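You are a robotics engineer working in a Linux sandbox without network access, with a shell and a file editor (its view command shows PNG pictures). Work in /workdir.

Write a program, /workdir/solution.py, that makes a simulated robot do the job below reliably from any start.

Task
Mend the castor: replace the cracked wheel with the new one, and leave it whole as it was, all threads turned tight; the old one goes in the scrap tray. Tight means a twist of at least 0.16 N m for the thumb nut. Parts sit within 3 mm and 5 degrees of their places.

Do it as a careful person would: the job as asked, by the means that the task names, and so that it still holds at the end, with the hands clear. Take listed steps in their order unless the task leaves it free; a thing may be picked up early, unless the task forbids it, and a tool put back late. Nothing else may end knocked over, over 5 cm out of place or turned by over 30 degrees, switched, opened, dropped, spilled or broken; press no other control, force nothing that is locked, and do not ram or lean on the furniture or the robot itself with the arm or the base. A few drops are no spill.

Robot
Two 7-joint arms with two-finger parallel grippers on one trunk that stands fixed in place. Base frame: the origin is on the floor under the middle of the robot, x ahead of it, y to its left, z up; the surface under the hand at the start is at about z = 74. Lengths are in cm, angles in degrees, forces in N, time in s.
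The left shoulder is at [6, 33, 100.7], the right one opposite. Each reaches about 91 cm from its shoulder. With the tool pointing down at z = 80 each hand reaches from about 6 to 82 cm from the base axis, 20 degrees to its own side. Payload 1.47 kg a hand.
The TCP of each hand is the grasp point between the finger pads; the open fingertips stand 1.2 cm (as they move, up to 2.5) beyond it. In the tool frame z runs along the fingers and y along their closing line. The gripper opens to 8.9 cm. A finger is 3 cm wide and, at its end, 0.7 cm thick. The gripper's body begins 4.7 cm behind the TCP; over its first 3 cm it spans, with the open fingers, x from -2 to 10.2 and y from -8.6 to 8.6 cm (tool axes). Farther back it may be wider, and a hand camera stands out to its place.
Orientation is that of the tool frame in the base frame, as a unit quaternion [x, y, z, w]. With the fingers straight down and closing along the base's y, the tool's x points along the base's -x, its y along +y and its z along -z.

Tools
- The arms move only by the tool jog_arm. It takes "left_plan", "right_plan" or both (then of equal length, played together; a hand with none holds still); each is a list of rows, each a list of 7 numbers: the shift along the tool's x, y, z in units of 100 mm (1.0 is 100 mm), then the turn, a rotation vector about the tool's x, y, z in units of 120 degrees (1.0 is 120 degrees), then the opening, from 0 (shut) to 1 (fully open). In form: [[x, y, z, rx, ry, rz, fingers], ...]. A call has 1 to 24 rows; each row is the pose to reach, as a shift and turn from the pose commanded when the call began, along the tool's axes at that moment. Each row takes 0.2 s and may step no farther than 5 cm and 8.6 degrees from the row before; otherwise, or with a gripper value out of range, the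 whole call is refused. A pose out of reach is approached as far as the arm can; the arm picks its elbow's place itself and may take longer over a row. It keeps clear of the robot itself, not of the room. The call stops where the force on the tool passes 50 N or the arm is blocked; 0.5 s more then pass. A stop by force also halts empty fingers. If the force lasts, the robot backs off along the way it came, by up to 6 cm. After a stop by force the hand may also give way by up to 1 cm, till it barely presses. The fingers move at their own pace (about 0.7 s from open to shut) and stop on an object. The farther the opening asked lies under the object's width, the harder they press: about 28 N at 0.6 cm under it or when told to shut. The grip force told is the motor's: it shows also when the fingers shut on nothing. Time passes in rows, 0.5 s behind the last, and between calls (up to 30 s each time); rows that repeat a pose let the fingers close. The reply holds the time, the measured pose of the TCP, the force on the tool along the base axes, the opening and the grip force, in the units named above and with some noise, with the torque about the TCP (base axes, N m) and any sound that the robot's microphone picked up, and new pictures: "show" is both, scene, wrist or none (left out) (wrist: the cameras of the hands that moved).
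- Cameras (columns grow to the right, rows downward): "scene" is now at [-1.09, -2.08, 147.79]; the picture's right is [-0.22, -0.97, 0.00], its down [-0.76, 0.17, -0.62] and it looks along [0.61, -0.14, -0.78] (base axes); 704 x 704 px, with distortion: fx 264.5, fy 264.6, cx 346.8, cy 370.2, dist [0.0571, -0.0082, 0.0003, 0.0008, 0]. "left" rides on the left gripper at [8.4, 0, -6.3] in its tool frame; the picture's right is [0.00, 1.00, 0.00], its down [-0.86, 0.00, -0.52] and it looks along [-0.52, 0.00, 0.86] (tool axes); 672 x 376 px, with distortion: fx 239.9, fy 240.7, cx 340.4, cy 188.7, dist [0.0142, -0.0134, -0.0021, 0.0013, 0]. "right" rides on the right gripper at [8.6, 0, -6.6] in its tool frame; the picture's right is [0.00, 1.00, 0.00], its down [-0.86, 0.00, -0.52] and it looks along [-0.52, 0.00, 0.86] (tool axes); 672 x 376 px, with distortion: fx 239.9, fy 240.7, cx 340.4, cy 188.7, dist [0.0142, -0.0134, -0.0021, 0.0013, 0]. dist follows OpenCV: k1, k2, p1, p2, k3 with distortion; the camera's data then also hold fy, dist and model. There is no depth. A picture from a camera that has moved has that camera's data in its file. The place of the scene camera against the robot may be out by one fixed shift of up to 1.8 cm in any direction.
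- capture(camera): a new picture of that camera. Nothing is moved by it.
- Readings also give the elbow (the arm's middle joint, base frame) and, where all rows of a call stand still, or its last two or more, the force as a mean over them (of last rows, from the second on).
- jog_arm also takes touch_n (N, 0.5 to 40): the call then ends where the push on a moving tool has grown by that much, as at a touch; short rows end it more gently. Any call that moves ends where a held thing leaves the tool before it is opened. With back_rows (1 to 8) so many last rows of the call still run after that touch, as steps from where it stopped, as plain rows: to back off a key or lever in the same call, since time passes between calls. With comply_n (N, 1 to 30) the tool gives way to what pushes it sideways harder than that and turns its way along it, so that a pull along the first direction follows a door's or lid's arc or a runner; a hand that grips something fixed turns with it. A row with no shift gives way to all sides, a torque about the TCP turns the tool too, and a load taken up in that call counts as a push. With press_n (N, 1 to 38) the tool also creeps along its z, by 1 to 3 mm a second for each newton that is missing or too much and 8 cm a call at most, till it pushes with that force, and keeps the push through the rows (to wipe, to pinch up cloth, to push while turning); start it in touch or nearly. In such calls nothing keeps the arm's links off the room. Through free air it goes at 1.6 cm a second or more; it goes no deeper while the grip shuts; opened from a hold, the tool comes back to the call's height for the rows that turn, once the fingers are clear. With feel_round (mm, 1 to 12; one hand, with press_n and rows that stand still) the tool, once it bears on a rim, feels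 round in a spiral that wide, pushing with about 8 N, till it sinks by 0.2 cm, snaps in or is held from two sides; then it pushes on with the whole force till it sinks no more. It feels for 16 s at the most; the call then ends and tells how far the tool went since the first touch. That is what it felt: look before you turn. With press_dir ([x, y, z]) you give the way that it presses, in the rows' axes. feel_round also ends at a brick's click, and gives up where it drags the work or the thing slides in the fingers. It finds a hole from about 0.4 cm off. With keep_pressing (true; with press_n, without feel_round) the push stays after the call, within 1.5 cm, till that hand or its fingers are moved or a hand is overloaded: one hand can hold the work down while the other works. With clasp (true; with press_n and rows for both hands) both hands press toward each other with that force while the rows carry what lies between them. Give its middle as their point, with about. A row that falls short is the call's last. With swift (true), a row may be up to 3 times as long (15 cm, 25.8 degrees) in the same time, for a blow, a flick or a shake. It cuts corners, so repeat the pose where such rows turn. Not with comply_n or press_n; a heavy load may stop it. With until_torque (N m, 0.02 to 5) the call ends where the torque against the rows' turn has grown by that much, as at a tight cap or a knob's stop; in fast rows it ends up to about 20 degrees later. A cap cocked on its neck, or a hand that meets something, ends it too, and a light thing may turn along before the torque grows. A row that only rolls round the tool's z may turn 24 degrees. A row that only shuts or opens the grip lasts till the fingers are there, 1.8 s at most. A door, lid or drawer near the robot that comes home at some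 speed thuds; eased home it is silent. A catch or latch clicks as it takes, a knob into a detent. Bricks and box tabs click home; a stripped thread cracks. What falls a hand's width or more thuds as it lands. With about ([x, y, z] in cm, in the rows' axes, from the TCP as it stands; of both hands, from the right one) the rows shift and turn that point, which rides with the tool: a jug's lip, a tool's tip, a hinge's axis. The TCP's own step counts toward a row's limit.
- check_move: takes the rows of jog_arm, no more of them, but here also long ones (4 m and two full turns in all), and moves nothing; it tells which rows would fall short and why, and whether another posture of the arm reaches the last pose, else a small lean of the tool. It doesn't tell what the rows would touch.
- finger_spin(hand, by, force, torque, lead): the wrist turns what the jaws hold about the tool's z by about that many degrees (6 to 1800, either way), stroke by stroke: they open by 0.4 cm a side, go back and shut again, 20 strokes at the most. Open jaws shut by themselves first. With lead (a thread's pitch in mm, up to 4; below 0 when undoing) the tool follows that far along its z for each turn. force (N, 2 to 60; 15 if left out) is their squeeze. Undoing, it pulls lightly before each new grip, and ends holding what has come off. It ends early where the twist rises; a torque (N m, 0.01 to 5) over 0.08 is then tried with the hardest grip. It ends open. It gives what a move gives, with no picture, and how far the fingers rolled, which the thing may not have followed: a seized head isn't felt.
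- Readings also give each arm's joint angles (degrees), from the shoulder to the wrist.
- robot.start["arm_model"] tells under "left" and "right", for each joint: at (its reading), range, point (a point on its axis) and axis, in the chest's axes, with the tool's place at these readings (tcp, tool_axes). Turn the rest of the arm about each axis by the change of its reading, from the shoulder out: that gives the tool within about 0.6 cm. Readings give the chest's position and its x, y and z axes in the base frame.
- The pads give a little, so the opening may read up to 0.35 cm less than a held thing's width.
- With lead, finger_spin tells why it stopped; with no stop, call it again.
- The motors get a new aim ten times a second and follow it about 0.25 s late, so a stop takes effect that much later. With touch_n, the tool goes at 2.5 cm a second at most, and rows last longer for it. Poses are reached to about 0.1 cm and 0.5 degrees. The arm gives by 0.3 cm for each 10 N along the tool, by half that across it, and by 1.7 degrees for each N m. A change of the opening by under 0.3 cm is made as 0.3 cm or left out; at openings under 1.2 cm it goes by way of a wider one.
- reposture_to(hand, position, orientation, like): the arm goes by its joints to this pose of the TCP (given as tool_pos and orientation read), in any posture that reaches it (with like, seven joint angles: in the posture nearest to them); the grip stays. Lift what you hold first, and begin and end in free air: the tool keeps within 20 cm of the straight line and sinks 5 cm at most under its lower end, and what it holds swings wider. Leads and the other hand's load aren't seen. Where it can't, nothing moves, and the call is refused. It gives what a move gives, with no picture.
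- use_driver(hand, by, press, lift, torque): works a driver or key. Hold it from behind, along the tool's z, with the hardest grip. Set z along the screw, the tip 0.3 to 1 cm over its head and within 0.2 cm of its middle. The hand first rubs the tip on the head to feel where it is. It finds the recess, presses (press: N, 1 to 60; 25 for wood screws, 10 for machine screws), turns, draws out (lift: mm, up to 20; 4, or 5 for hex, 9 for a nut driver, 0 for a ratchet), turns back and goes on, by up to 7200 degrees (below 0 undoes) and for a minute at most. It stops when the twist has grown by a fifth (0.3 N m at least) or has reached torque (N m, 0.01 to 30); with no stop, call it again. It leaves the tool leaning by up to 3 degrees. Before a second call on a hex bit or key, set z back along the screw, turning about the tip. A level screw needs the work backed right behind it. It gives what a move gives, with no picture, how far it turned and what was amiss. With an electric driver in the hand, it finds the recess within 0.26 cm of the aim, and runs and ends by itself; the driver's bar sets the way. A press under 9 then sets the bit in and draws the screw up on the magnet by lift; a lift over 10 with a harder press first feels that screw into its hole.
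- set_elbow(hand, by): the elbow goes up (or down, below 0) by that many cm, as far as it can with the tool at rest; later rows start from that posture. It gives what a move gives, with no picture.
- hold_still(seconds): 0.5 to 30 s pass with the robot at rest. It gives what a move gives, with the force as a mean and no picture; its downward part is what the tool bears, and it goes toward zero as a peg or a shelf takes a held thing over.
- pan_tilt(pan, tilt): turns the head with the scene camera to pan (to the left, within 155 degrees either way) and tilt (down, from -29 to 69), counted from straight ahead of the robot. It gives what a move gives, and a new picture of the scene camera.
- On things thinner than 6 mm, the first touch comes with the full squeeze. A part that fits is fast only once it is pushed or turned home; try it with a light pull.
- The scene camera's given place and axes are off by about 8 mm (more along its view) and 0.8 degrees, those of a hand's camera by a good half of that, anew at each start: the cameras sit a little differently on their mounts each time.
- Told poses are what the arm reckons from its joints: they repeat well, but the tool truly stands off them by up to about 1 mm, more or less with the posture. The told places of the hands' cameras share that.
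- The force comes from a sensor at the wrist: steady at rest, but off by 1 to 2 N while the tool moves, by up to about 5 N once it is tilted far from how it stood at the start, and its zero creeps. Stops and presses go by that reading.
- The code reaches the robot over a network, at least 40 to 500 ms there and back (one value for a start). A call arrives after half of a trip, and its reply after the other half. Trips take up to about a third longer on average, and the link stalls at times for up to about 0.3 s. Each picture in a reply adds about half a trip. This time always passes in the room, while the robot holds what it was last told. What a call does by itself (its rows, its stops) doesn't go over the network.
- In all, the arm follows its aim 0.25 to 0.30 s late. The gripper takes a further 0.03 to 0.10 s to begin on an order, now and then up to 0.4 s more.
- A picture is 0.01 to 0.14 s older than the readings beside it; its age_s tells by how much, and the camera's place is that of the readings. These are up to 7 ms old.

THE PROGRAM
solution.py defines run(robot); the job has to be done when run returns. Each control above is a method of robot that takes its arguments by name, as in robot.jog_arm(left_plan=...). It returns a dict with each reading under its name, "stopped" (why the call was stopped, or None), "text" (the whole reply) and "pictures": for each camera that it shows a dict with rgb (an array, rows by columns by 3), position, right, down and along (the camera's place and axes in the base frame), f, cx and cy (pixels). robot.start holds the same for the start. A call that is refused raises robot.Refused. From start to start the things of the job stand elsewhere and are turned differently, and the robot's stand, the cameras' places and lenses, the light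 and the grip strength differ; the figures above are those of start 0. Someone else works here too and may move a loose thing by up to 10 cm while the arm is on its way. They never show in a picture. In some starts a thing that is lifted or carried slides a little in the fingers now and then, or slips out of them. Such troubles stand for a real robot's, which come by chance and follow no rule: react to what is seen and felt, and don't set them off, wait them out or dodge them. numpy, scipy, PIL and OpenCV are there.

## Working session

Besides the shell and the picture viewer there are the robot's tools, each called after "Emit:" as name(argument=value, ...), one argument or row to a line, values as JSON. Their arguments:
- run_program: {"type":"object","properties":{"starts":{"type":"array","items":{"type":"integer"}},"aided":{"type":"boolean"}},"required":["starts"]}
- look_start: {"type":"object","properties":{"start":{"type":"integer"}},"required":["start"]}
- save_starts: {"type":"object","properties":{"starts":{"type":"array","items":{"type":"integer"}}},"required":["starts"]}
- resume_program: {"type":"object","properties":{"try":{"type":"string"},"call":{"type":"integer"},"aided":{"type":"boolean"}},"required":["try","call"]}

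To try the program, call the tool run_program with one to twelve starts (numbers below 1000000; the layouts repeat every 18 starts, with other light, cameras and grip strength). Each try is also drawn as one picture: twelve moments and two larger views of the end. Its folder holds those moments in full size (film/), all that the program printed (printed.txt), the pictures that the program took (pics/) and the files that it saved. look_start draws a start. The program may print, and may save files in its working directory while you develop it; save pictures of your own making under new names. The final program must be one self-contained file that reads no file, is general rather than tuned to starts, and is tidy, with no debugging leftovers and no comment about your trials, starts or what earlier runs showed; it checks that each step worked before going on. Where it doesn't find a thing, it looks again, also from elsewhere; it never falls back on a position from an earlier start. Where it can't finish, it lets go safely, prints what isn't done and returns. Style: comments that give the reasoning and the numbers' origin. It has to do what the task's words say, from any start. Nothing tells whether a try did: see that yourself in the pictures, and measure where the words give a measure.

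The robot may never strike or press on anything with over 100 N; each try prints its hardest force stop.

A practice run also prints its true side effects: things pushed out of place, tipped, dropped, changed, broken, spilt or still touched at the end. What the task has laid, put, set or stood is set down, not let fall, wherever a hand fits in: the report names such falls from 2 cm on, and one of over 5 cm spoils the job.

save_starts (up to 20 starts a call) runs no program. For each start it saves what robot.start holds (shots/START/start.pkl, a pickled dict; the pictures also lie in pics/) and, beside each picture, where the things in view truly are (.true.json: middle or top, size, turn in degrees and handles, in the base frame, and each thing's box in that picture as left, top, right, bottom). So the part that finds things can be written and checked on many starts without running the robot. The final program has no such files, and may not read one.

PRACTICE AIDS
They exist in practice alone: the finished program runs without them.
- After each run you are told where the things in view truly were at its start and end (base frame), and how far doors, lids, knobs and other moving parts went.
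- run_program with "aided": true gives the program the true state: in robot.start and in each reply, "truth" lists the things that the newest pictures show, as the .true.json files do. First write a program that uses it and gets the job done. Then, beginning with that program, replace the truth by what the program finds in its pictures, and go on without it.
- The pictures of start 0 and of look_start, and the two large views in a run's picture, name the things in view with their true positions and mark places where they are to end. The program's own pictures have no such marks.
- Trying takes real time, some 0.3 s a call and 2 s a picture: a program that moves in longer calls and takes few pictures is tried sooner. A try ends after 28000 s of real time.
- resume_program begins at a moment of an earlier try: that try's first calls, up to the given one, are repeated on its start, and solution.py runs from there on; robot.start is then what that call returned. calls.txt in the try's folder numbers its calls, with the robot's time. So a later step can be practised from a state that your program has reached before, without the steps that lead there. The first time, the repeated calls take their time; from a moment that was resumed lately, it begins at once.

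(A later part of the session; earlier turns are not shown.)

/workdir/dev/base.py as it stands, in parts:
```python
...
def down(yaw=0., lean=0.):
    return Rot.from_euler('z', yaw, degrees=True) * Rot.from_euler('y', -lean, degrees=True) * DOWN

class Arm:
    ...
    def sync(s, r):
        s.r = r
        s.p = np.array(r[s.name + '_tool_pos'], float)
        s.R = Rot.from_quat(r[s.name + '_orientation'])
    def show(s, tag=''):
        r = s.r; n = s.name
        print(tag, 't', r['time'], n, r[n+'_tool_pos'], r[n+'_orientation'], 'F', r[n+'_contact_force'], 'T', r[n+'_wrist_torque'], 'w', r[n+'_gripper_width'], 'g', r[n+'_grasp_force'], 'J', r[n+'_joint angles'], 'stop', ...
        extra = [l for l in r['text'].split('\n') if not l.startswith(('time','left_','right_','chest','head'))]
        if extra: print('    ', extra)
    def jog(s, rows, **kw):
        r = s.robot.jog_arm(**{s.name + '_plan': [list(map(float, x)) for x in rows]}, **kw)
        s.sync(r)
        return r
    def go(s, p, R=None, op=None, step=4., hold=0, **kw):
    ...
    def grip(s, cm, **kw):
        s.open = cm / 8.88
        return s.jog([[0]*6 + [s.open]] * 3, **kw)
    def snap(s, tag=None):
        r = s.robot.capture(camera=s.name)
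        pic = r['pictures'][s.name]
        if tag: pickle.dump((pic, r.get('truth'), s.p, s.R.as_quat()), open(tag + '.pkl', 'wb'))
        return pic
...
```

```bash
cd /workdir; ls runs/002_start0 runs/002_start0/*/; head -c 3000 runs/002_start0/printed.txt; cat runs/002_start0/calls.txt | head -30; python3 -c "
import pickle,cv2,numpy as np
for t in 'abcdefghij':
    p=pickle.load(open(f'runs/002_start0/{t}.pkl','rb'))[0]
    cv2.imwrite(f'/tmp/{t}.png',cv2.resize(p['rgb'][::-1,::-1,::-1],None,fx=2,fy=2,interpolation=cv2.INTER_CUBIC))
"
```

```text
runs/002_start0:
a.pkl
b.pkl
c.pkl
calls.txt
d.pkl
e.pkl
f.pkl
film
film.png
g.pkl
h.pkl
i.pkl
j.pkl
pics
printed.txt
solution.py

runs/002_start0/film/:
00_0s.png
01_0s.png
02_7s.png
03_7s.png
04_12s.png
05_12s.png
06_18s.png
07_18s.png
08_24s.png
09_24s.png
10_28s.png
11_28s.png

runs/002_start0/pics/:
000_left.json
000_left.png
000_right.json
000_right.png
000_scene.json
000_scene.png
003_right.json
003_right.png
006_right.json
006_right.png
008_right.json
008_right.png
011_right.json
011_right.png
013_right.json
013_right.png
015_right.json
015_right.png
019_right.json
019_right.png
023_left.json
023_left.png
025_left.json
025_left.png
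027_left.json
027_left.png
[{'name': 'new wheel', 'centre': [47.6, 14.4, 75.9], 'size': [16.0, 16.0, 3.8], 'yaw': -88.0, 'tilt': 0, 'foot_top_z': [74.0, 77.8]}, {'name': 'brass collar', 'centre': [66.0, -5.0, 83.1], 'size': [2.8, 2.7, 1.1], 'yaw': -90.0, 'tilt': 0, 'foot_top_z': [82.6, 83.7]}, {'name': 'thumb nut', 'centre': [66.0, -5.0, 84.4], 'size': [3.6, 3.6, 1.4], 'yaw': -90.0, 'tilt': 0, 'foot_top_z': [83.7, 85.1]}, {'name': 'axle cap', 'centre': [66.0, -5.0, 86.5], 'size': [2.1, 2.1, 1.8], 'yaw': -90.0, 'tilt': 0, 'foot_top_z': [85.6, 87.4]}, {'name': 'cracked wheel', 'centre': [66.0, -5.0, 80.7], 'size': [16.0, 16.0, 3.8], 'yaw': -90.0, 'tilt': 0, 'foot_top_z': [78.8, 82.6]}, {'name': 'scrap tray', 'top': [65.8, -37.2, 74.4], 'size': [19.9, 19.9], 'yaw': -71.0}]
 t 1.7 left [37.93, 24.99, 110.03] [0.001, 1.0, -0.001, 0.001] F [0.0, -0.3, -0.1] T [0.04, -0.01, -0.01] w 8.88 g 0.1 J [28.4, -29.2, -10.6, 121.8, -5.0, 86.8, -160.6] stop None
     ["left joints allow a turn about the tool's z of: [90.0, -360.0]"]
 t 4.2 right [55.01, -4.98, 104.99] [-0.001, 0.923, -0.001, 0.384] F [-0.2, -1.5, -0.8] T [0.14, -0.11, 0.16] w 8.88 g 0.0 J [76.9, -6.6, -40.2, 123.1, -55.7, 35.3, -105.1] stop None
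     ["right joints allow a turn about the tool's z of: [280.0, -70.0]"]
 t 6.7 right [69.93, 4.96, 97.01] [0.002, 0.924, 0.001, 0.382] F [-0.2, -1.5, -1.0] T [0.15, -0.13, 0.17] w 8.88 g 0.0 J [58.3, 36.8, -31.1, 87.7, -20.4, 24.1, -125.2] stop None
     ["right joints allow a turn about the tool's z of: [350.0, -60.0]"]
 t 9.2 right [70.04, -14.86, 96.97] [-0.001, 0.924, 0.001, 0.383] F [-0.1, -1.5, -1.0] T [0.15, -0.12, 0.15] w 8.88 g 0.0 J [45.5, 19.8, -32.3, 114.1, -24.0, 6.3, -138.4] stop None
     ["right joints allow a turn about the tool's z of: [360.0, -50.0]"]
 t 11.9 right [66.12, -5.13, 100.02] [0.0, 1.0, -0.001, -0.001] F [-0.1, -0.1, 0.0] T [0.01, -0.02, 0.01] w 8.88 g 0.0 J [28.7, 44.6, -8.2, 47.2, 5.7, 88.6, -157.3] stop None
     ["right joints allow a turn about the tool's z of: [340.0, -20.0]"]
 t 13.3 right [65.95, -5.01, 92.0] [0.0, 1.0, -0.001, -0.001] F [0.3, -0.2, -0.1] T [0.04, 0.04, 0.02] w 8.88 g 0.0 J [30.9, 42.6, -9.8, 64.0, 6.8, 74.1, -158.2] stop None
     ["right joints allow a turn about the tool's z of: [350.0, -20.0]"]
 t 15.0 right [67.17, -5.02, 92.43] [-0.001, 0.999, 0.001, -0.052] F [0.0, 0.2, -0.2] T [-0.03, 0.01, 0.02] w 8.88 g 0.1 J [26.5, 56.6, -7.8, 37.8, 8.8, 91.4, -158.5] stop None
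     ['right hand out of reach, approached as far as the arm can: row 1 (row 1: the arm is stretched; short by 0.3 cm and 1.0 degrees)', "right joints allow a turn about the tool's z of: [340.0, -20.0]"]
 t 17.6 right [50.03, -4.9, 99.96] [-0.001, 1.0, -0.003, -0.004] F [0.2, -0.1, 0.1] T [0.02, 0.03, 0.0] w 8.88 g 0.1 J [38.6, 9.4, -6.5, 100.1, 1.1, 71.0, -148.3] stop None
     ["right joints allow a turn about the tool's z of: [330.0, -20.0]"]
 t 19.5 right [52.07, -4.91, 84.03] [0.003, 0.923, 0.003, 0.385] F [0.2, -1.7, -0.7] T [0.16, -0.06, 0.18] w 8.88 1 1.7 s jog_arm
2 4.2 s jog_arm
3 4.3 s capture
4 6.7 s jog_arm
5 6.8 s capture
6 9.2 s jog_arm
7 9.3 s capture
8 11.9 s jog_arm
9 12.0 s capture
10 13.3 s jog_arm
11 13.4 s capture
12 15.0 s jog_arm
13 15.1 s capture
14 17.6 s jog_arm
15 19.5 s jog_arm
16 19.6 s capture
17 21.9 s jog_arm
18 23.9 s jog_arm
19 24.0 s capture
20 25.1 s jog_arm
21 25.1 s capture
22 26.6 s jog_arm
23 26.6 s capture
24 28.4 s jog_arm
```

View /tmp/b.png

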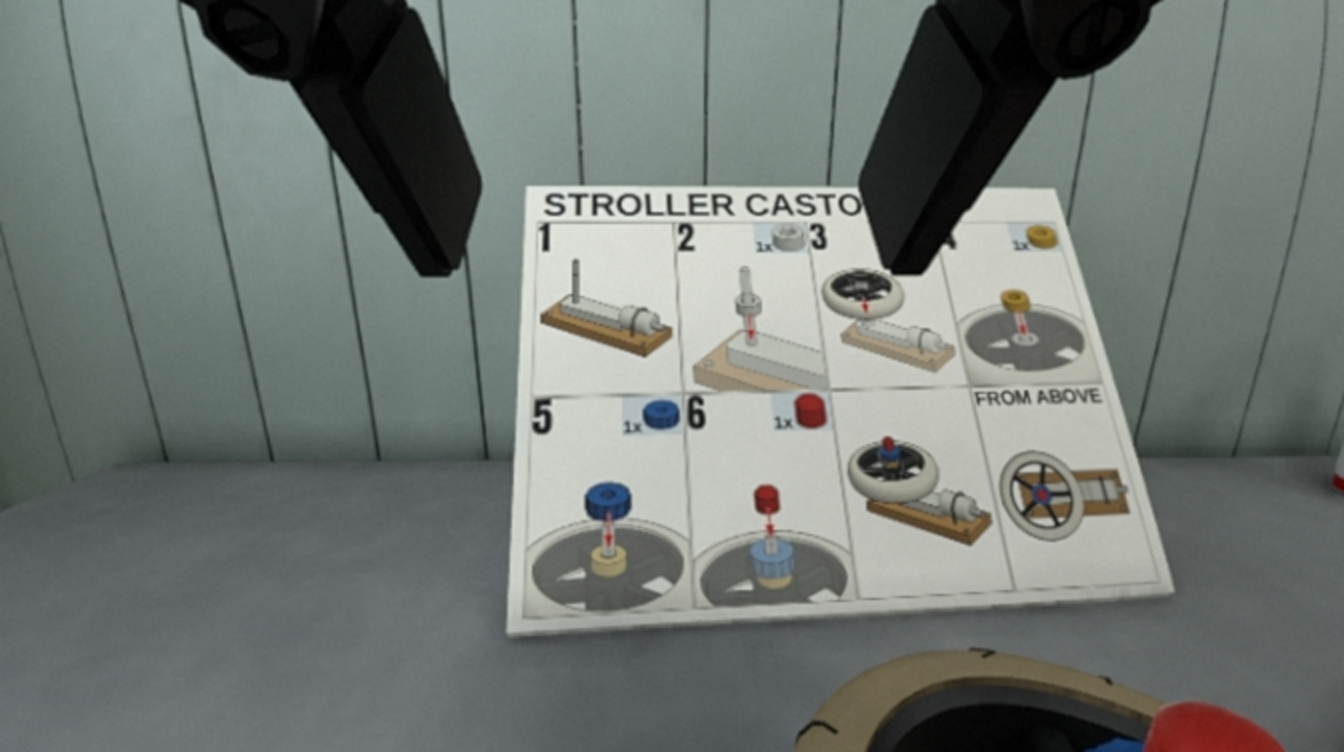

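View /tmp/c.png

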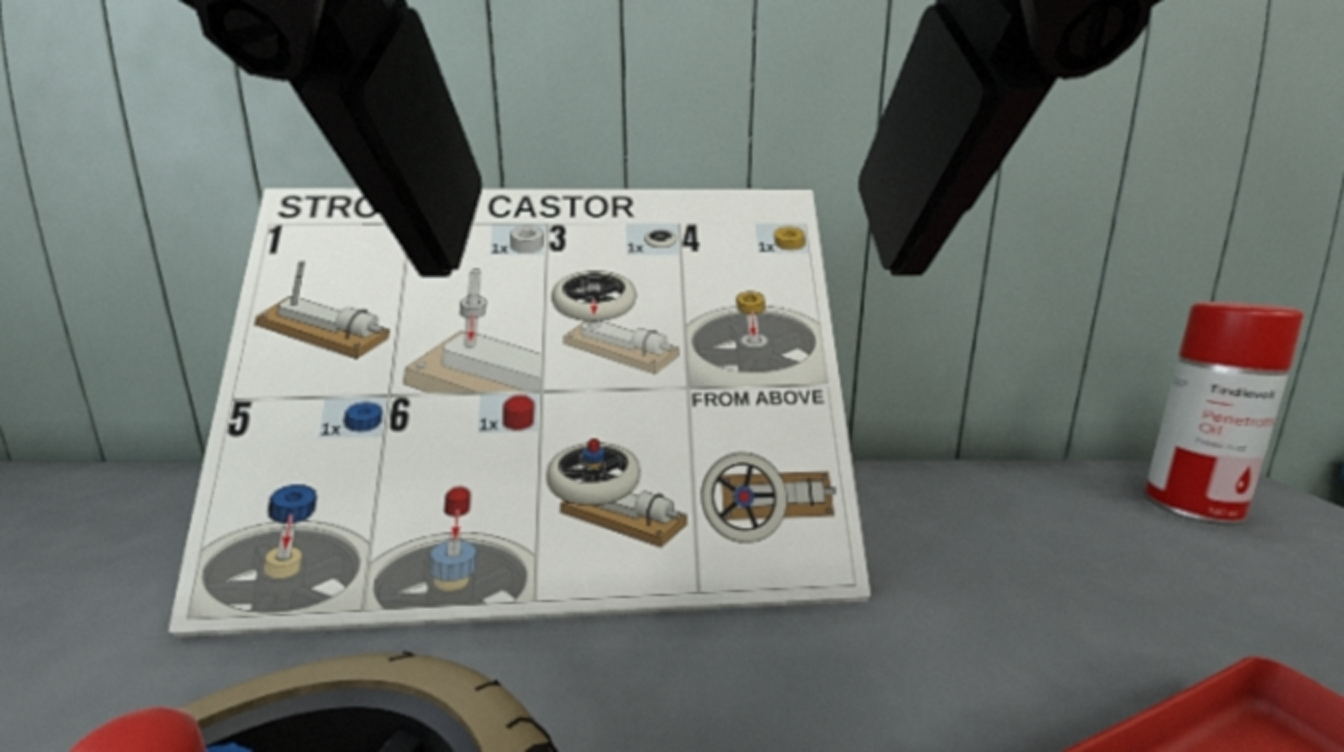

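View /tmp/e.png

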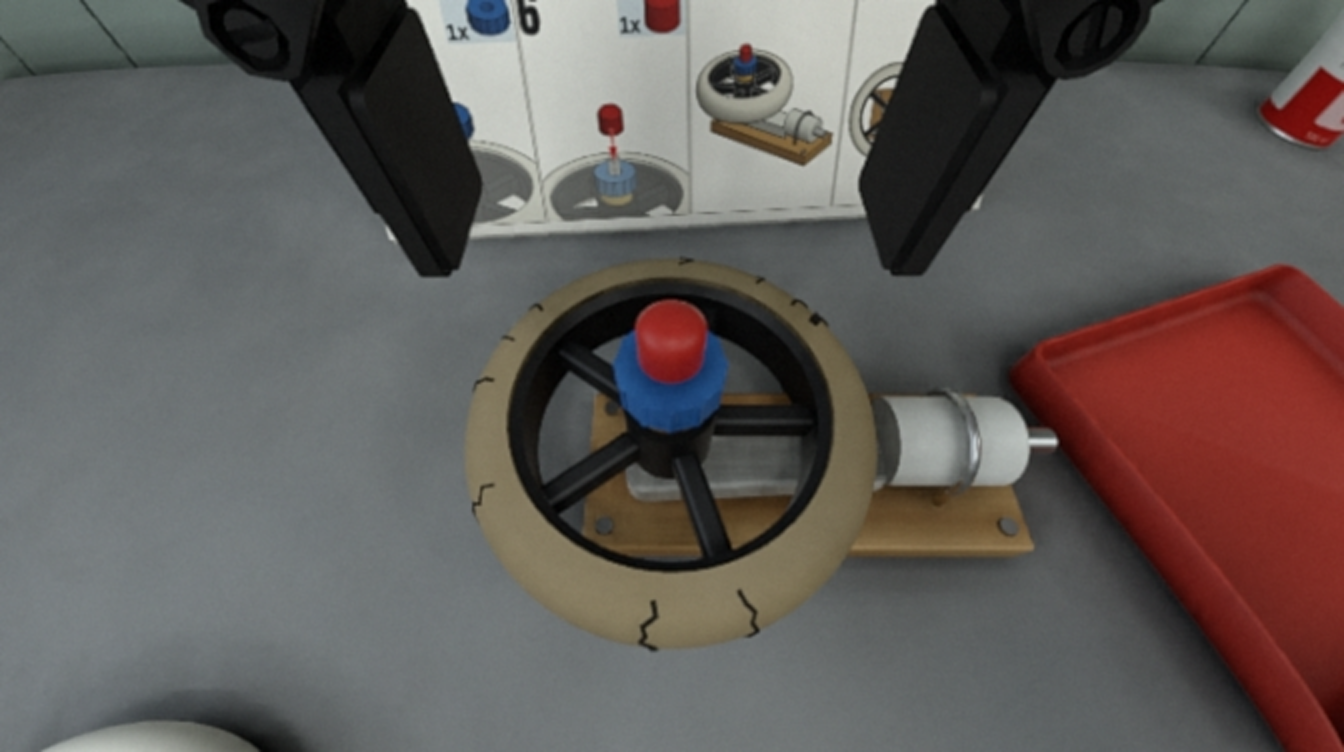

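View /tmp/g.png

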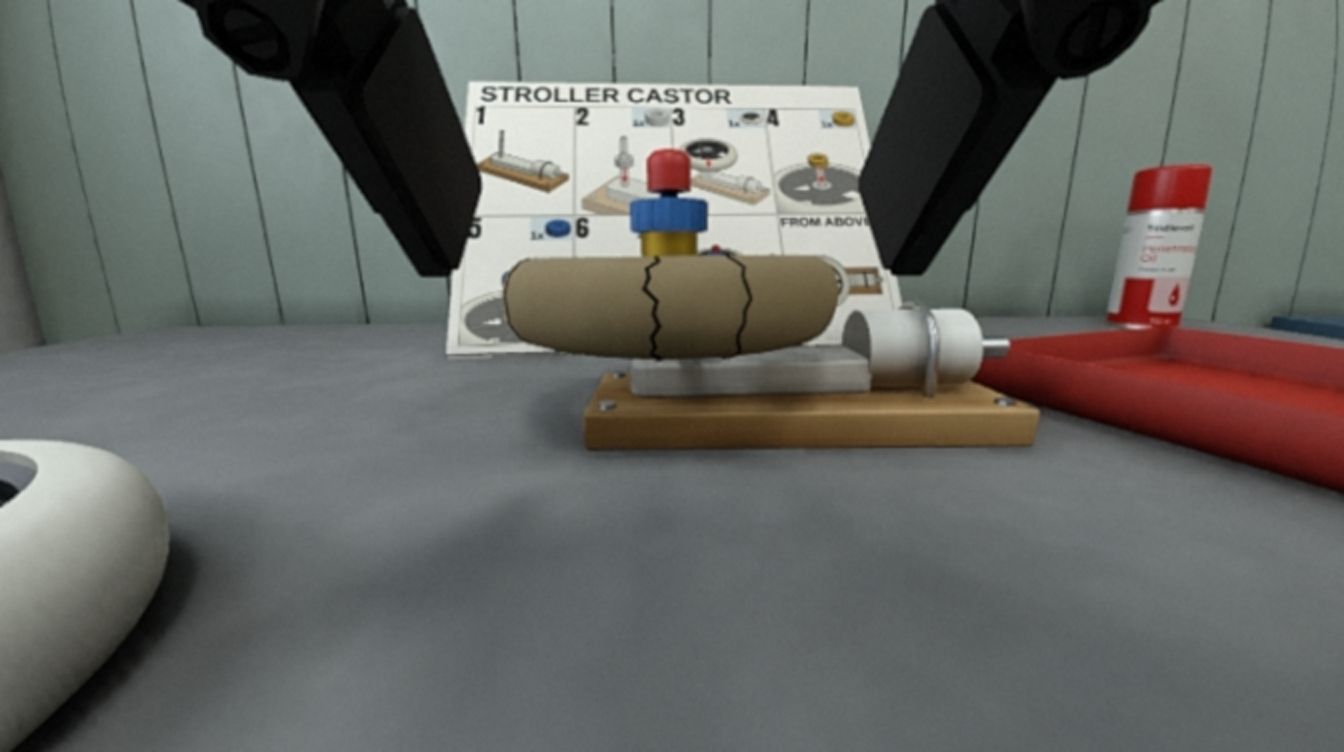

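View /tmp/i.png

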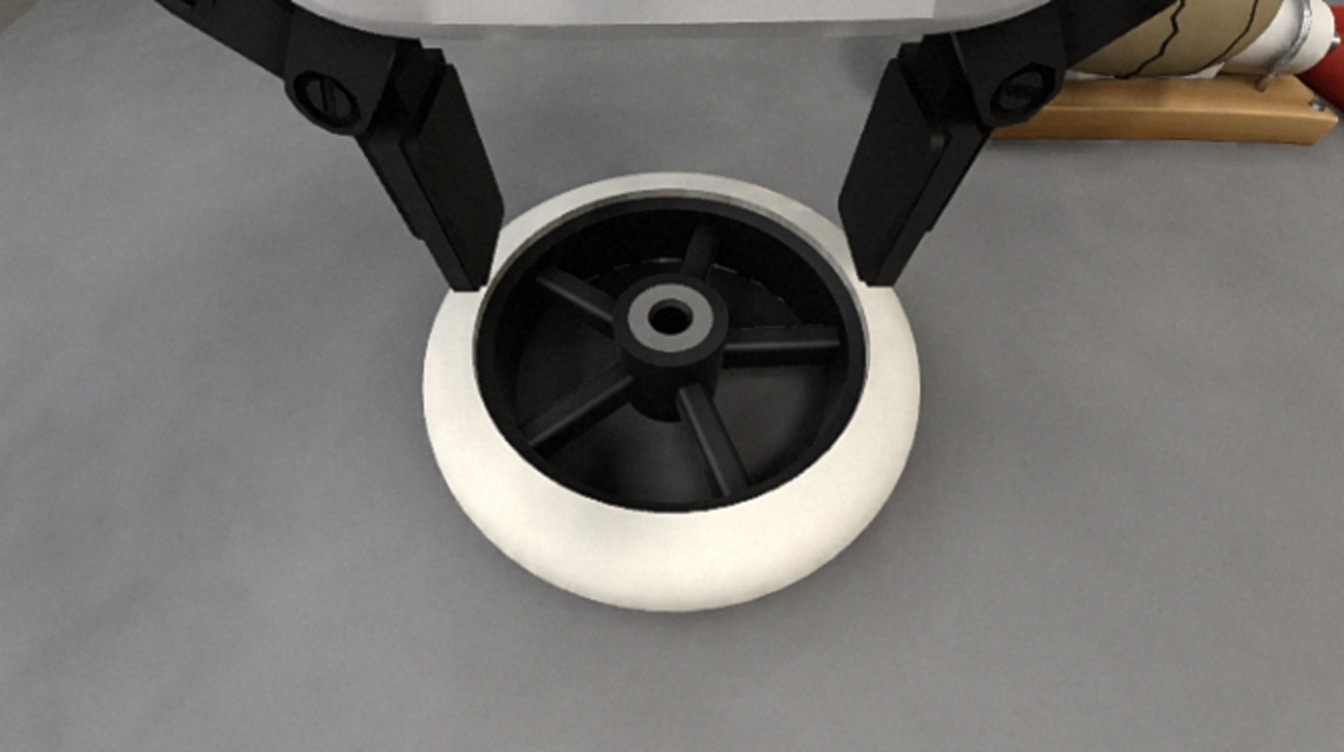

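View /tmp/j.png

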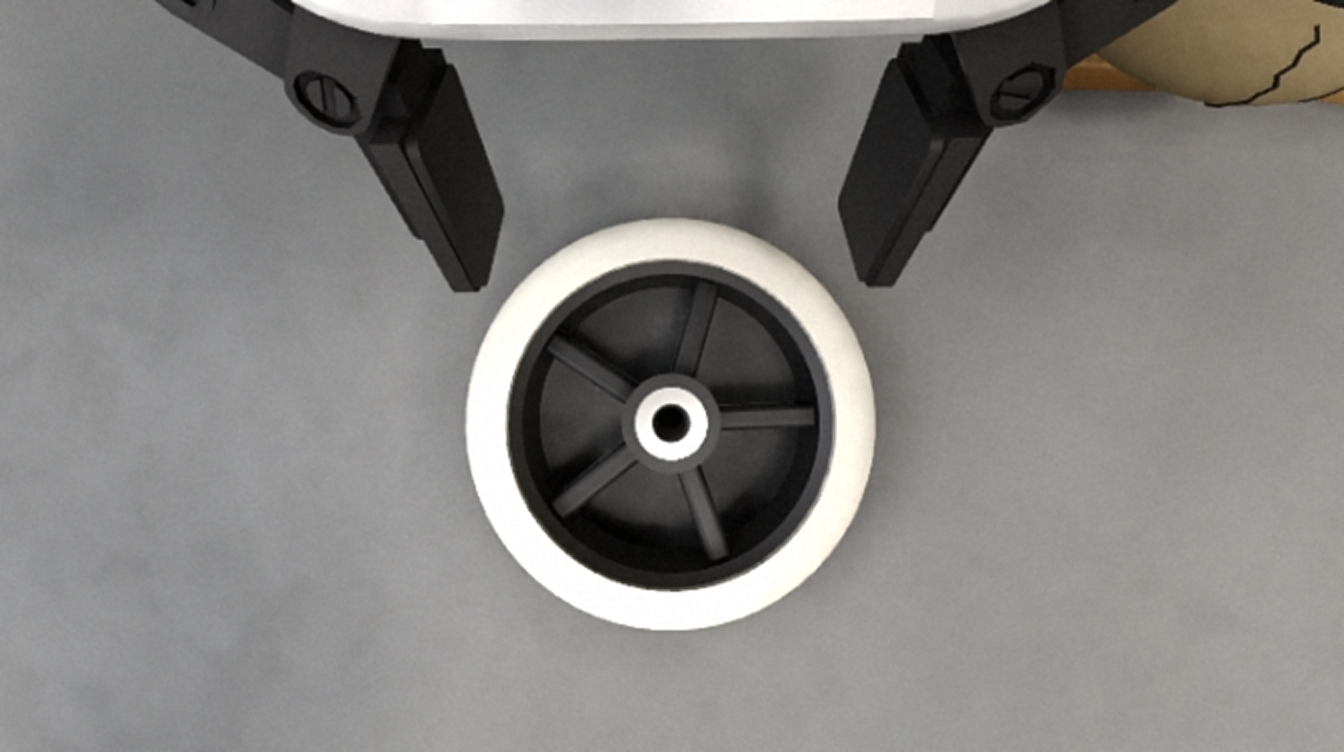

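```bash
cd /workdir; cat > dev/e2.py <<'E'
def tr(r,*names):
    for t in r.get('truth') or []:
        if not names or any(n in t['name'] for n in names): print('      TRUTH',t['name'],t.get('centre'),t.get('yaw'),t.get('tilt'))
def run(robot):
    L, R = Arm(robot, 'left'), Arm(robot, 'right')
    L.go([38, 30, 110])
    R.go([48, -15, 80], down()); R.show('at')
    for i in range(2):
        R.sync(robot.hold_still(seconds=0.5)); R.show('still')
    for w in [8.88, 7, 5, 3.6, 2.8, 2.1, 0.5]:
        R.go([48,-15,77.5], down(), hold=2); R.grip(w); R.show('pre')
        R.go([48,-15,74.5], down(), step=0.15, touch_n=3); R.show('touch %.1f'%w)
    R.go([48,-15,92], down(), op=0.5)
    R.go([66,-5,92], down(), hold=2); R.show()
    R.go([66,-5,88.1], down(), hold=2); R.show(); R.snap('a')
    R.grip(1.5); R.show('grip cap'); R.snap('b')
    for i in range(8):
        R.jog([[0,0,-0.01*k,0,0,0,R.open] for k in (1,2,2,2)]); R.show('pull')
    R.snap('c'); tr(robot.capture(camera='scene'))
E
cat dev/base.py dev/e2.py > solution.py
sed -i "s/if not l.startswith(('time','left_','right_','chest','head'))/if not l.startswith(('time','left_','right_','chest','head','left joints','right joints'))/" dev/base.py; cat dev/base.py dev/e2.py > solution.py
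```

```text
(no output)
```

Emit:
run_program(
  starts=[0],
  aided=true,
)

```text
start 0: the program ran to its end; ended at 62 s after 41 calls; force stops 0; side effects: sw cap is still touched; picture: runs/003_start0/film.png
truly, at the start (base frame, cm): new wheel middle [47.6, 14.4, 75.9], turned -88.0 degrees; brass collar middle [66.0, -5.0, 83.1], turned -90.0 degrees; thumb nut middle [66.0, -5.0, 84.4], turned -90.0 degrees; axle cap middle [66.0, -5.0, 86.5], turned -90.0 degrees; cracked wheel middle [66.0, -5.0, 80.7], turned -90.0 degrees; scrap tray top [65.8, -37.2, 74.4], turned -71.0 degrees
truly, at the end (base frame, cm): new wheel middle [47.6, 14.4, 75.9], turned -88.0 degrees; brass collar middle [66.0, -5.0, 83.1], turned -90.0 degrees; thumb nut middle [66.0, -5.0, 84.4], turned -90.0 degrees; axle cap middle [66.0, -4.9, 88.1], turned -90.0 degrees; cracked wheel middle [66.0, -5.0, 80.7], turned -90.0 degrees; scrap tray top [65.8, -37.2, 74.4], turned -71.0 degrees; leaflet middle [93.9, -5.9, 87.3], turned -86.0 degrees; scrap tray middle [65.8, -37.2, 75.5], turned -71.0 degrees
he commanded pose now lies on the row's line, as far along as the tool got"]
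 t 47.9 right [66.02, -4.95, 92.03] [0.0, 1.0, -0.001, 0.0] F [-0.2, -0.2, -0.1] T [0.03, -0.03, 0.0] w 4.41 g 0.0 J [175.4, -55.9, -121.0, 61.3, -45.6, 84.1, -135.5] stop None
 t 49.1 right [65.97, -5.0, 88.01] [0.0, 1.0, 0.001, -0.002] F [-0.1, -0.2, 0.0] T [0.03, -0.02, 0.01] w 4.41 g 0.0 J [173.6, -58.2, -121.1, 65.6, -47.4, 79.6, -134.0] stop None
grip cap t 50.8 right [65.96, -5.06, 88.11] [0.001, 1.0, -0.001, -0.003] F [-1.8, -2.3, 0.5] T [-0.02, -0.02, 0.01] w 2.07 g 24.6 J [173.7, -58.1, -121.2, 65.4, -47.4, 79.9, -134.0] stop None
pull t 52.4 right [65.96, -5.06, 88.11] [0.001, 1.0, -0.001, -0.003] F [-1.5, -2.4, -0.9] T [-0.02, -0.02, 0.01] w 2.07 g 24.5 J [173.7, -58.2, -121.2, 65.4, -47.4, 79.9, -134.0] stop None
pull t 53.8 right [65.97, -5.06, 88.11] [0.0, 1.0, 0.0, -0.003] F [-0.9, -2.5, -5.4] T [0.0, -0.03, 0.02] w 2.07 g 24.4 J [173.7, -58.2, -121.1, 65.4, -47.4, 80.0, -134.0] stop None
pull t 55.2 right [66.04, -5.01, 88.79] [0.001, 1.0, 0.0, -0.002] F [-2.5, -2.9, -0.8] T [-0.07, 0.03, 0.0] w 2.07 g 24.0 J [173.9, -57.9, -120.9, 64.7, -47.3, 80.6, -134.2] stop None
     ['heard: pop']
pull t 56.6 right [66.04, -5.01, 88.92] [0.001, 1.0, 0.001, -0.003] F [-0.2, 0.0, 0.5] T [-0.01, -0.04, 0.0] w 2.07 g 24.4 J [173.9, -57.8, -120.8, 64.6, -47.2, 80.7, -134.2] stop None
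pull t 58.0 right [66.02, -5.02, 89.09] [0.001, 1.0, 0.0, -0.003] F [-0.1, -0.1, 0.0] T [0.02, -0.01, 0.0] w 2.07 g 24.3 J [173.9, -57.7, -120.7, 64.5, -47.2, 81.0, -134.3] stop None
pull t 59.4 right [66.0, -5.05, 89.26] [0.001, 1.0, 0.0, -0.003] F [-0.1, 0.0, 0.0] T [0.01, -0.01, 0.01] w 2.07 g 24.6 J [173.9, -57.6, -120.6, 64.4, -47.1, 81.2, -134.3] stop None
pull t 60.8 right [65.98, -5.07, 89.49] [0.001, 1.0, 0.0, -0.003] F [-0.2, 0.0, -0.1] T [0.0, -0.02, 0.0] w 2.07 g 24.4 J [173.9, -57.5, -120.5, 64.2, -47.1, 81.4, -134.4] stop None
pull t 62.2 right [65.98, -4.96, 89.69] [0.001, 1.0, 0.0, -0.003] F [-0.1, -0.1, 0.0] T [0.02, 0.0, 0.0] w 2.07 g 24.5 J [174.2, -57.5, -120.5, 63.8, -47.0, 81.7, -134.4] stop None
      TRUTH new wheel [47.6, 14.4, 75.9] -88.0 0
      TRUTH brass collar [66.0, -5.0, 83.1] -90.0 0
      TRUTH thumb nut [66.0, -5.0, 84.4] -90.0 0
      TRUTH axle cap [66.0, -4.9, 88.1] -90.0 0
      TRUTH cracked wheel [66.0, -5.0, 80.7] -90.0 0
      TRUTH scrap tray None -71.0 None
      TRUTH leaflet [93.9, -5.9, 87.3] -86.0 0
      TRUTH scrap tray [65.8, -37.2, 75.5] -71.0 0
```

```bash
cd /workdir; head -34 runs/003_start0/printed.txt | cut -c1-330; cat > dev/v.py <<'E'
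import pickle,cv2,numpy as np,sys
run=sys.argv[1]; tags=sys.argv[2:]
ims=[]
for t in tags:
    if t.endswith('.png'): im=cv2.imread(f'{run}/{t}'); im=im[::-1,::-1] if im.shape[0]==376 else cv2.resize(im[150:526,16:688],(672,376))
    else: im=pickle.load(open(f'{run}/{t}.pkl','rb'))[0]['rgb'][::-1,::-1,::-1]
    im=np.ascontiguousarray(im); cv2.putText(im,t,(5,370),0,0.6,(0,255,255),1); ims.append(im)
if len(ims)==1: out=cv2.resize(ims[0],None,fx=2,fy=2,interpolation=cv2.INTER_CUBIC)
else:
    if len(ims)%2: ims.append(ims[0]*0)
    out=np.vstack([np.hstack(ims[i:i+2]) for i in range(0,len(ims),2)])
cv2.imwrite('/tmp/v.png',out)
E
python3 dev/v.py runs/003_start0 a b c
```

```text
at t 4.3 right [48.04, -15.0, 80.04] [-0.001, 1.0, -0.001, -0.002] F [0.4, 0.0, 0.2] T [0.0, 0.04, 0.0] w 8.88 g 0.1 J [144.9, -26.0, -121.1, 129.0, -33.9, 42.4, -132.6] stop None
still t 5.4 right [47.99, -15.03, 80.02] [0.0, 1.0, -0.001, 0.0] F [-0.2, -0.1, 0.2] T [0.01, -0.02, 0.01] w 8.88 g 0.1 J [144.7, -25.8, -121.0, 129.4, -34.0, 41.9, -132.4] stop None
still t 6.4 right [47.99, -15.03, 80.02] [0.0, 1.0, 0.0, 0.0] F [-0.2, -0.1, 0.2] T [0.01, -0.02, 0.01] w 8.88 g 0.0 J [144.7, -25.8, -121.0, 129.3, -34.0, 41.9, -132.4] stop None
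pre t 8.8 right [48.0, -14.98, 77.43] [0.0, 1.0, 0.0, 0.0] F [0.0, -0.2, 0.0] T [0.03, 0.0, 0.01] w 8.88 g 0.0 J [148.2, -29.6, -125.4, 129.1, -39.2, 39.6, -128.9] stop None
touch 8.9 t 13.0 right [48.0, -14.95, 75.21] [0.0, 1.0, 0.0, 0.0] F [-0.1, -0.2, 0.2] T [0.0, 0.0, 0.0] w 8.88 g 0.6 J [151.8, -32.2, -129.8, 128.8, -42.5, 37.3, -126.7] stop stopped in row 18 (right hand): the force on the tool changed by as much as was asked; the commanded pose now lies on the row's line, as far along as the t
     ["stopped in row 18 (right hand): the force on the tool changed by as much as was asked; the commanded pose now lies on the row's line, as far along as the tool got"]
pre t 15.6 right [47.94, -15.06, 77.48] [0.0, 1.0, 0.0, 0.0] F [0.2, 0.1, 0.1] T [-0.03, 0.03, 0.0] w 6.99 g 0.0 J [147.9, -29.3, -125.2, 129.4, -39.0, 39.6, -129.1] stop None
touch 7.0 t 18.8 right [48.03, -14.95, 75.88] [0.0, 1.0, 0.0, 0.0] F [0.0, -0.4, 0.4] T [0.03, -0.01, 0.0] w 6.99 g 0.1 J [150.1, -31.9, -127.9, 128.8, -42.3, 38.3, -126.9] stop stopped in row 13 (right hand): the force on the tool changed by as much as was asked; the commanded pose now lies on the row's line, as far along as th
     ["stopped in row 13 (right hand): the force on the tool changed by as much as was asked; the commanded pose now lies on the row's line, as far along as the tool got"]
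pre t 21.8 right [47.98, -15.02, 77.48] [-0.001, 1.0, -0.001, 0.0] F [0.0, -0.2, 0.0] T [0.03, 0.0, 0.01] w 5.01 g 0.1 J [147.4, -30.0, -124.6, 129.1, -39.9, 40.0, -128.6] stop None
touch 5.0 t 24.4 right [48.02, -15.05, 76.3] [0.0, 1.0, 0.0, 0.0] F [0.1, -0.2, 0.5] T [0.0, 0.0, 0.0] w 5.01 g 0.9 J [148.8, -31.7, -126.5, 128.9, -42.3, 39.0, -127.0] stop stopped in row 10 (right hand): the force on the tool changed by as much as was asked; the commanded pose now lies on the row's line, as far along as the to
     ["stopped in row 10 (right hand): the force on the tool changed by as much as was asked; the commanded pose now lies on the row's line, as far along as the tool got"]
pre t 27.0 right [47.97, -14.98, 77.44] [0.0, 1.0, -0.001, 0.0] F [0.0, 0.0, -0.2] T [0.0, 0.0, 0.0] w 3.6 g 0.0 J [147.0, -30.4, -124.1, 129.1, -40.5, 40.2, -128.0] stop None
touch 3.6 t 29.5 right [48.06, -14.99, 76.45] [-0.001, 1.0, -0.001, 0.0] F [-0.1, -0.1, 0.3] T [0.01, 0.01, -0.01] w 3.6 g 0.1 J [148.3, -32.0, -125.7, 128.7, -42.6, 39.5, -126.8] stop stopped in row 9 (right hand): the force on the tool changed by as much as was asked; the commanded pose now lies on the row's line, as far along
     ["stopped in row 9 (right hand): the force on the tool changed by as much as was asked; the commanded pose now lies on the row's line, as far along as the tool got"]
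pre t 32.1 right [47.9, -14.98, 77.45] [0.0, 1.0, -0.001, 0.0] F [0.0, 0.0, 0.0] T [0.0, 0.01, 0.01] w 2.79 g 0.0 J [146.5, -30.6, -123.6, 129.1, -41.0, 40.5, -127.7] stop None
touch 2.8 t 34.5 right [47.99, -15.02, 76.49] [0.0, 1.0, -0.001, 0.0] F [-0.1, -0.3, 0.6] T [0.02, 0.01, 0.0] w 2.79 g 0.1 J [147.7, -32.1, -125.2, 128.8, -42.9, 39.8, -126.5] stop stopped in row 9 (right hand): the force on the tool changed by as much as was asked; the commanded pose now lies on the row's line, as far along as 
     ["stopped in row 9 (right hand): the force on the tool changed by as much as was asked; the commanded pose now lies on the row's line, as far along as the tool got"]
pre t 37.1 right [47.97, -15.01, 77.46] [-0.001, 1.0, 0.003, 0.001] F [0.0, -0.1, 0.1] T [0.01, 0.0, -0.01] w 2.07 g 0.0 J [145.6, -31.0, -122.9, 129.2, -41.3, 40.2, -127.7] stop None
touch 2.1 t 39.3 right [47.99, -15.0, 76.54] [-0.001, 1.0, 0.003, 0.001] F [0.2, 0.1, 0.2] T [-0.01, 0.01, 0.01] w 2.07 g 0.1 J [146.9, -32.4, -124.5, 129.0, -43.2, 39.5, -126.5] stop stopped in row 8 (right hand): the force on the tool changed by as much as was asked; the commanded pose now lies on the row's line, as far along 
     ["stopped in row 8 (right hand): the force on the tool changed by as much as was asked; the commanded pose now lies on the row's line, as far along as the tool got"]
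pre t 41.9 right [47.95, -14.99, 77.48] [0.003, 1.0, -0.001, 0.0] F [-0.2, -0.1, 0.1] T [0.02, -0.03, 0.0] w 0.39 g 0.0 J [145.9, -31.3, -122.8, 128.9, -41.8, 41.0, -126.7] stop None
touch 0.5 t 44.3 right [48.08, -14.98, 76.48] [0.003, 1.0, -0.001, 0.0] F [-0.2, -0.1, 0.1] T [0.01, -0.05, 0.01] w 0.39 g 0.1 J [147.2, -32.8, -124.5, 128.5, -43.8, 40.3, -125.5] stop stopped in row 9 (right hand): the force on the tool changed by as much as was asked; the commanded pose now lies on the row's line, as far along
     ["stopped in row 9 (right hand): the force on the tool changed by as much as was asked; the commanded pose now lies on the row's line, as far along as the tool got"]
 t 47.9 right [66.02, -4.95, 92.03] [0.0, 1.0, -0.001, 0.0] F [-0.2, -0.2, -0.1] T [0.03, -0.03, 0.0] w 4.41 g 0.0 J [175.4, -55.9, -121.0, 61.3, -45.6, 84.1, -135.5] stop None
 t 49.1 right [65.97, -5.0, 88.01] [0.0, 1.0, 0.001, -0.002] F [-0.1, -0.2, 0.0] T [0.03, -0.02, 0.01] w 4.41 g 0.0 J [173.6, -58.2, -121.1, 65.6, -47.4, 79.6, -134.0] stop None
grip cap t 50.8 right [65.96, -5.06, 88.11] [0.001, 1.0, -0.001, -0.003] F [-1.8, -2.3, 0.5] T [-0.02, -0.02, 0.01] w 2.07 g 24.6 J [173.7, -58.1, -121.2, 65.4, -47.4, 79.9, -134.0] stop None
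pull t 52.4 right [65.96, -5.06, 88.11] [0.001, 1.0, -0.001, -0.003] F [-1.5, -2.4, -0.9] T [-0.02, -0.02, 0.01] w 2.07 g 24.5 J [173.7, -58.2, -121.2, 65.4, -47.4, 79.9, -134.0] stop None
pull t 53.8 right [65.97, -5.06, 88.11] [0.0, 1.0, 0.0, -0.003] F [-0.9, -2.5, -5.4] T [0.0, -0.03, 0.02] w 2.07 g 24.4 J [173.7, -58.2, -121.1, 65.4, -47.4, 80.0, -134.0] stop None
pull t 55.2 right [66.04, -5.01, 88.79] [0.001, 1.0, 0.0, -0.002] F [-2.5, -2.9, -0.8] T [-0.07, 0.03, 0.0] w 2.07 g 24.0 J [173.9, -57.9, -120.9, 64.7, -47.3, 80.6, -134.2] stop None
     ['heard: pop']
pull t 56.6 right [66.04, -5.01, 88.92] [0.001, 1.0, 0.001, -0.003] F [-0.2, 0.0, 0.5] T [-0.01, -0.04, 0.0] w 2.07 g 24.4 J [173.9, -57.8, -120.8, 64.6, -47.2, 80.7, -134.2] stop None
pull t 58.0 right [66.02, -5.02, 89.09] [0.001, 1.0, 0.0, -0.003] F [-0.1, -0.1, 0.0] T [0.02, -0.01, 0.0] w 2.07 g 24.3 J [173.9, -57.7, -120.7, 64.5, -47.2, 81.0, -134.3] stop None
pull t 59.4 right [66.0, -5.05, 89.26] [0.001, 1.0, 0.0, -0.003] F [-0.1, 0.0, 0.0] T [0.01, -0.01, 0.01] w 2.07 g 24.6 J [173.9, -57.6, -120.6, 64.4, -47.1, 81.2, -134.3] stop None
```

View /tmp/v.png

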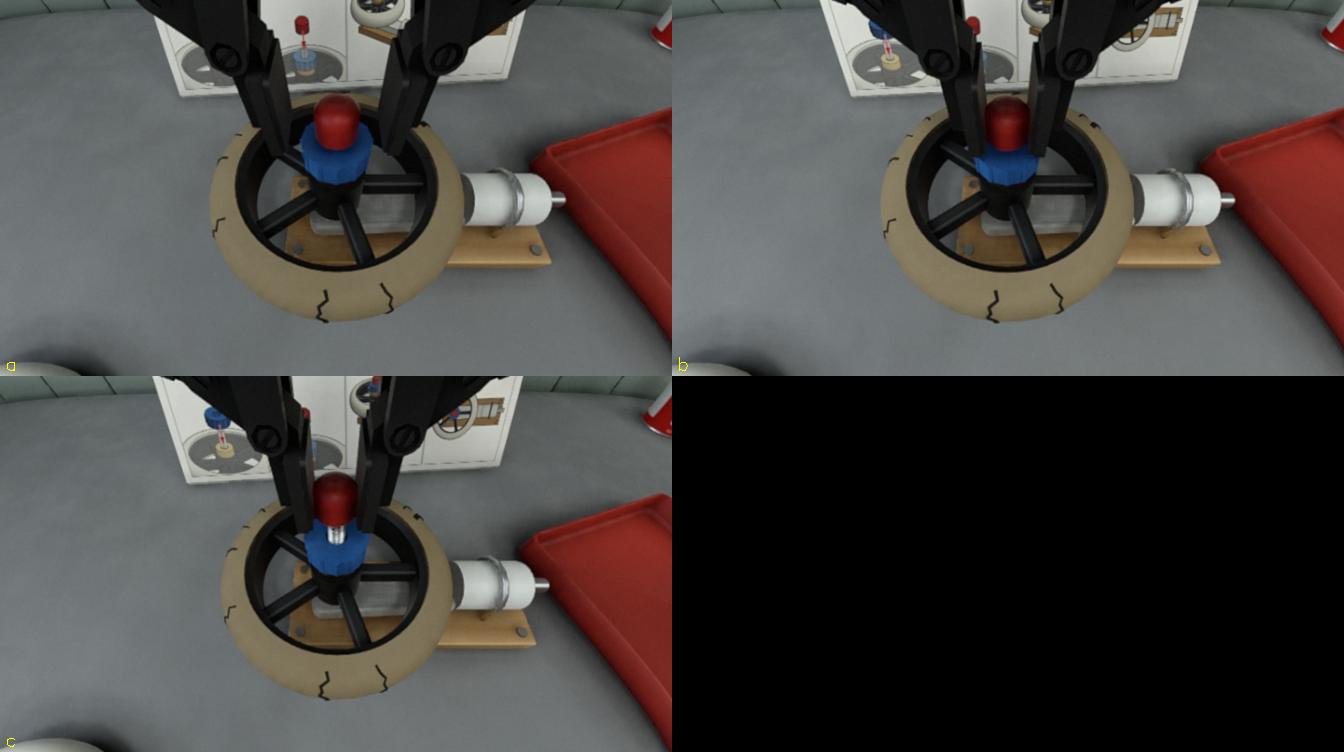

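```bash
cd /workdir; tail -3 runs/003_start0/calls.txt; cat >> dev/base.py <<'E'
def tr(robot,*names):
    for t in robot.capture(camera='scene').get('truth') or []:
        if not names or any(n in t['name'] for n in names): print('      TRUTH',t['name'],t.get('centre'),t.get('yaw'),t.get('tilt'))
E
python3 - <<'E'
s=open('/workdir/dev/base.py').read()
s=s.replace(""", 'J', r[n+'_joint angles'], 'stop', r['stopped'])""",""", 'J7', r[n+'_joint angles'][6])""")
s=s.replace("if extra: print('    ', extra)","if extra: print('    ', [e[:400] if not e.startswith('stopped in row') else e[:70] for e in extra])")
open('/workdir/dev/base.py','w').write(s)
E
cat > dev/e3.py <<'E'
def run(robot):
    L, R = Arm(robot, 'left'), Arm(robot, 'right')
    R.open=1.5/8.88
    R.go([66,-5,92], down())
    R.go([50,-20,92], down()); R.go([50,-20,77.5], down()); R.snap('a')
    R.go([50,-20,75.5], down(), step=0.1, touch_n=3); R.show('cap down')
    R.grip(4.5); R.show('open'); R.go([50,-20,82]); R.snap('b'); R.go([50,-20,92])
    R.go([66,-5,92], down(), op=5.2/8.88); R.snap('c')
    R.go([66,-5,86.3], down(), hold=2); R.show(); R.snap('d')
    for k in range(8):
        R.sync(robot.finger_spin(hand='right', by=-360, force=20, lead=-1.5)); R.show('spin'); 
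        for t in R.r.get('truth') or []: print(t) if 'nut' in t['name'] else 0
        R.snap('s%d'%k); tr(robot,'nut')
        if R.r['right_grasp_force']>5: break
E
cat dev/base.py dev/e3.py > solution.py
```

```text
39 62.2 s jog_arm
40 62.3 s capture
41 62.4 s capture
```

Emit:
resume_program(
  try="003_start0",
  call=41,
  aided=true,
)

```text
start 0: the program ran to its end; ended at 287 s after 31 calls; force stops 0; side effects: sw nut is still touched; picture: runs/004_start0/film.png
truly, at the start (base frame, cm): new wheel middle [47.6, 14.4, 75.9], turned -88.0 degrees; brass collar middle [66.0, -5.0, 83.1], turned -90.0 degrees; thumb nut middle [66.0, -5.0, 84.4], turned -90.0 degrees; axle cap middle [66.0, -5.0, 86.5], turned -90.0 degrees; cracked wheel middle [66.0, -5.0, 80.7], turned -90.0 degrees; scrap tray top [65.8, -37.2, 74.4], turned -71.0 degrees
truly, at the end (base frame, cm): new wheel middle [47.6, 14.4, 75.9], turned -88.0 degrees; brass collar middle [66.0, -5.0, 83.1], turned -90.0 degrees; thumb nut middle [66.0, -5.1, 85.8], turned -89.0 degrees; axle cap middle [50.0, -19.9, 74.9], turned -90.0 degrees; cracked wheel middle [66.0, -5.0, 80.7], turned -90.0 degrees; scrap tray top [65.8, -37.2, 74.4], turned -71.0 degrees; leaflet middle [93.9, -5.9, 87.3], turned -86.0 degrees; scrap tray middle [65.8, -37.2, 75.5], turned -71.0 degrees
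3 (right hand): the force on the tool changed by as mu']
open t 71.6 right [50.0, -19.95, 76.52] [0.001, 1.0, 0.0, -0.001] F [0.1, -0.3, 0.2] T [0.04, 0.01, 0.01] w 4.53 g 0.0 J7 -126.7
 t 77.2 right [65.95, -4.99, 86.32] [0.001, 1.0, -0.001, 0.001] F [0.0, -0.2, 0.1] T [0.03, -0.01, 0.01] w 5.19 g 0.0 J7 -133.4
spin t 119.2 right [66.03, -5.06, 86.51] [0.004, 1.0, -0.004, -0.001] F [0.0, -0.1, 0.1] T [0.01, 0.01, 0.0] w 5.4 g 0.0 J7 -128.2
     ['fingers rolled: -360.0', 'strokes: 4']
{'name': 'thumb nut', 'centre': [66.0, -5.0, 84.6], 'size': [3.6, 3.6, 1.4], 'yaw': -89.0, 'tilt': 0, 'foot_top_z': [83.9, 85.3]}
      TRUTH thumb nut [66.0, -5.0, 84.6] -89.0 0
spin t 153.3 right [65.99, -5.09, 86.7] [0.002, 1.0, 0.003, -0.002] F [-0.2, -0.3, 0.0] T [0.04, -0.02, 0.01] w 5.4 g 0.0 J7 -127.9
     ['fingers rolled: -360.0', 'strokes: 3']
{'name': 'thumb nut', 'centre': [66.0, -5.0, 84.7], 'size': [3.6, 3.6, 1.4], 'yaw': -89.0, 'tilt': 0, 'foot_top_z': [84.0, 85.4]}
      TRUTH thumb nut [66.0, -5.0, 84.7] -89.0 0
spin t 187.1 right [66.02, -5.05, 86.86] [0.001, 1.0, -0.005, -0.004] F [0.1, -0.2, 0.0] T [0.03, 0.01, 0.01] w 5.4 g 0.0 J7 -128.1
     ['fingers rolled: -360.0', 'strokes: 3']
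{'name': 'thumb nut', 'centre': [66.0, -5.0, 84.9], 'size': [3.6, 3.6, 1.4], 'yaw': -89.0, 'tilt': 0, 'foot_top_z': [84.2, 85.6]}
      TRUTH thumb nut [66.0, -5.0, 84.9] -89.0 0
spin t 221.3 right [66.05, -5.04, 87.0] [0.0, 1.0, -0.003, 0.0] F [0.1, -0.4, -0.2] T [0.04, 0.01, 0.0] w 5.4 g 0.0 J7 -127.9
     ['fingers rolled: -360.0', 'strokes: 3']
{'name': 'thumb nut', 'centre': [66.0, -5.0, 85.0], 'size': [3.6, 3.6, 1.4], 'yaw': -89.0, 'tilt': 0, 'foot_top_z': [84.3, 85.7]}
      TRUTH thumb nut [66.0, -5.0, 85.0] -89.0 0
spin t 254.8 right [65.98, -5.07, 87.2] [0.002, 1.0, 0.002, 0.0] F [0.1, -0.3, -0.4] T [0.03, -0.01, 0.0] w 5.4 g 0.1 J7 -127.5
     ['fingers rolled: -360.0', 'strokes: 3']
{'name': 'thumb nut', 'centre': [66.0, -5.0, 85.2], 'size': [3.6, 3.6, 1.4], 'yaw': -89.0, 'tilt': 0, 'foot_top_z': [84.5, 85.9]}
      TRUTH thumb nut [66.0, -5.0, 85.2] -89.0 0
spin t 286.3 right [66.03, -5.11, 87.81] [0.001, 1.0, 0.003, 0.0] F [0.0, -0.4, -0.4] T [0.05, -0.02, 0.0] w 3.6 g 27.9 J7 -127.9
     ['fingers rolled: -360.0', 'strokes: 3', 'stopped: it has come off its thread and is still held']
{'name': 'thumb nut', 'centre': [66.0, -5.1, 85.9], 'size': [3.6, 3.6, 1.4], 'yaw': -89.0, 'tilt': 1, 'foot_top_z': [85.1, 86.6]}
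      TRUTH thumb nut [66.0, -5.1, 85.8] -89.0 1
```

```bash
cd /workdir; head -5 runs/004_start0/printed.txt; tail -3 runs/004_start0/calls.txt; python3 dev/v.py runs/004_start0 a b c d s2 s5
```

```text
cap down t 70.0 right [50.0, -19.95, 76.52] [0.001, 1.0, 0.0, -0.001] F [0.0, -0.3, 0.3] T [0.01, -0.03, 0.01] w 2.07 g 24.8 J7 -126.7
     ['stopped in row 13 (right hand): the force on the tool changed by as mu']
open t 71.6 right [50.0, -19.95, 76.52] [0.001, 1.0, 0.0, -0.001] F [0.1, -0.3, 0.2] T [0.04, 0.01, 0.01] w 4.53 g 0.0 J7 -126.7
 t 77.2 right [65.95, -4.99, 86.32] [0.001, 1.0, -0.001, 0.001] F [0.0, -0.2, 0.1] T [0.03, -0.01, 0.01] w 5.19 g 0.0 J7 -133.4
spin t 119.2 right [66.03, -5.06, 86.51] [0.004, 1.0, -0.004, -0.001] F [0.0, -0.1, 0.1] T [0.01, 0.01, 0.0] w 5.4 g 0.0 J7 -128.2
70 286.3 s finger_spin
71 286.4 s capture
72 286.5 s capture
```

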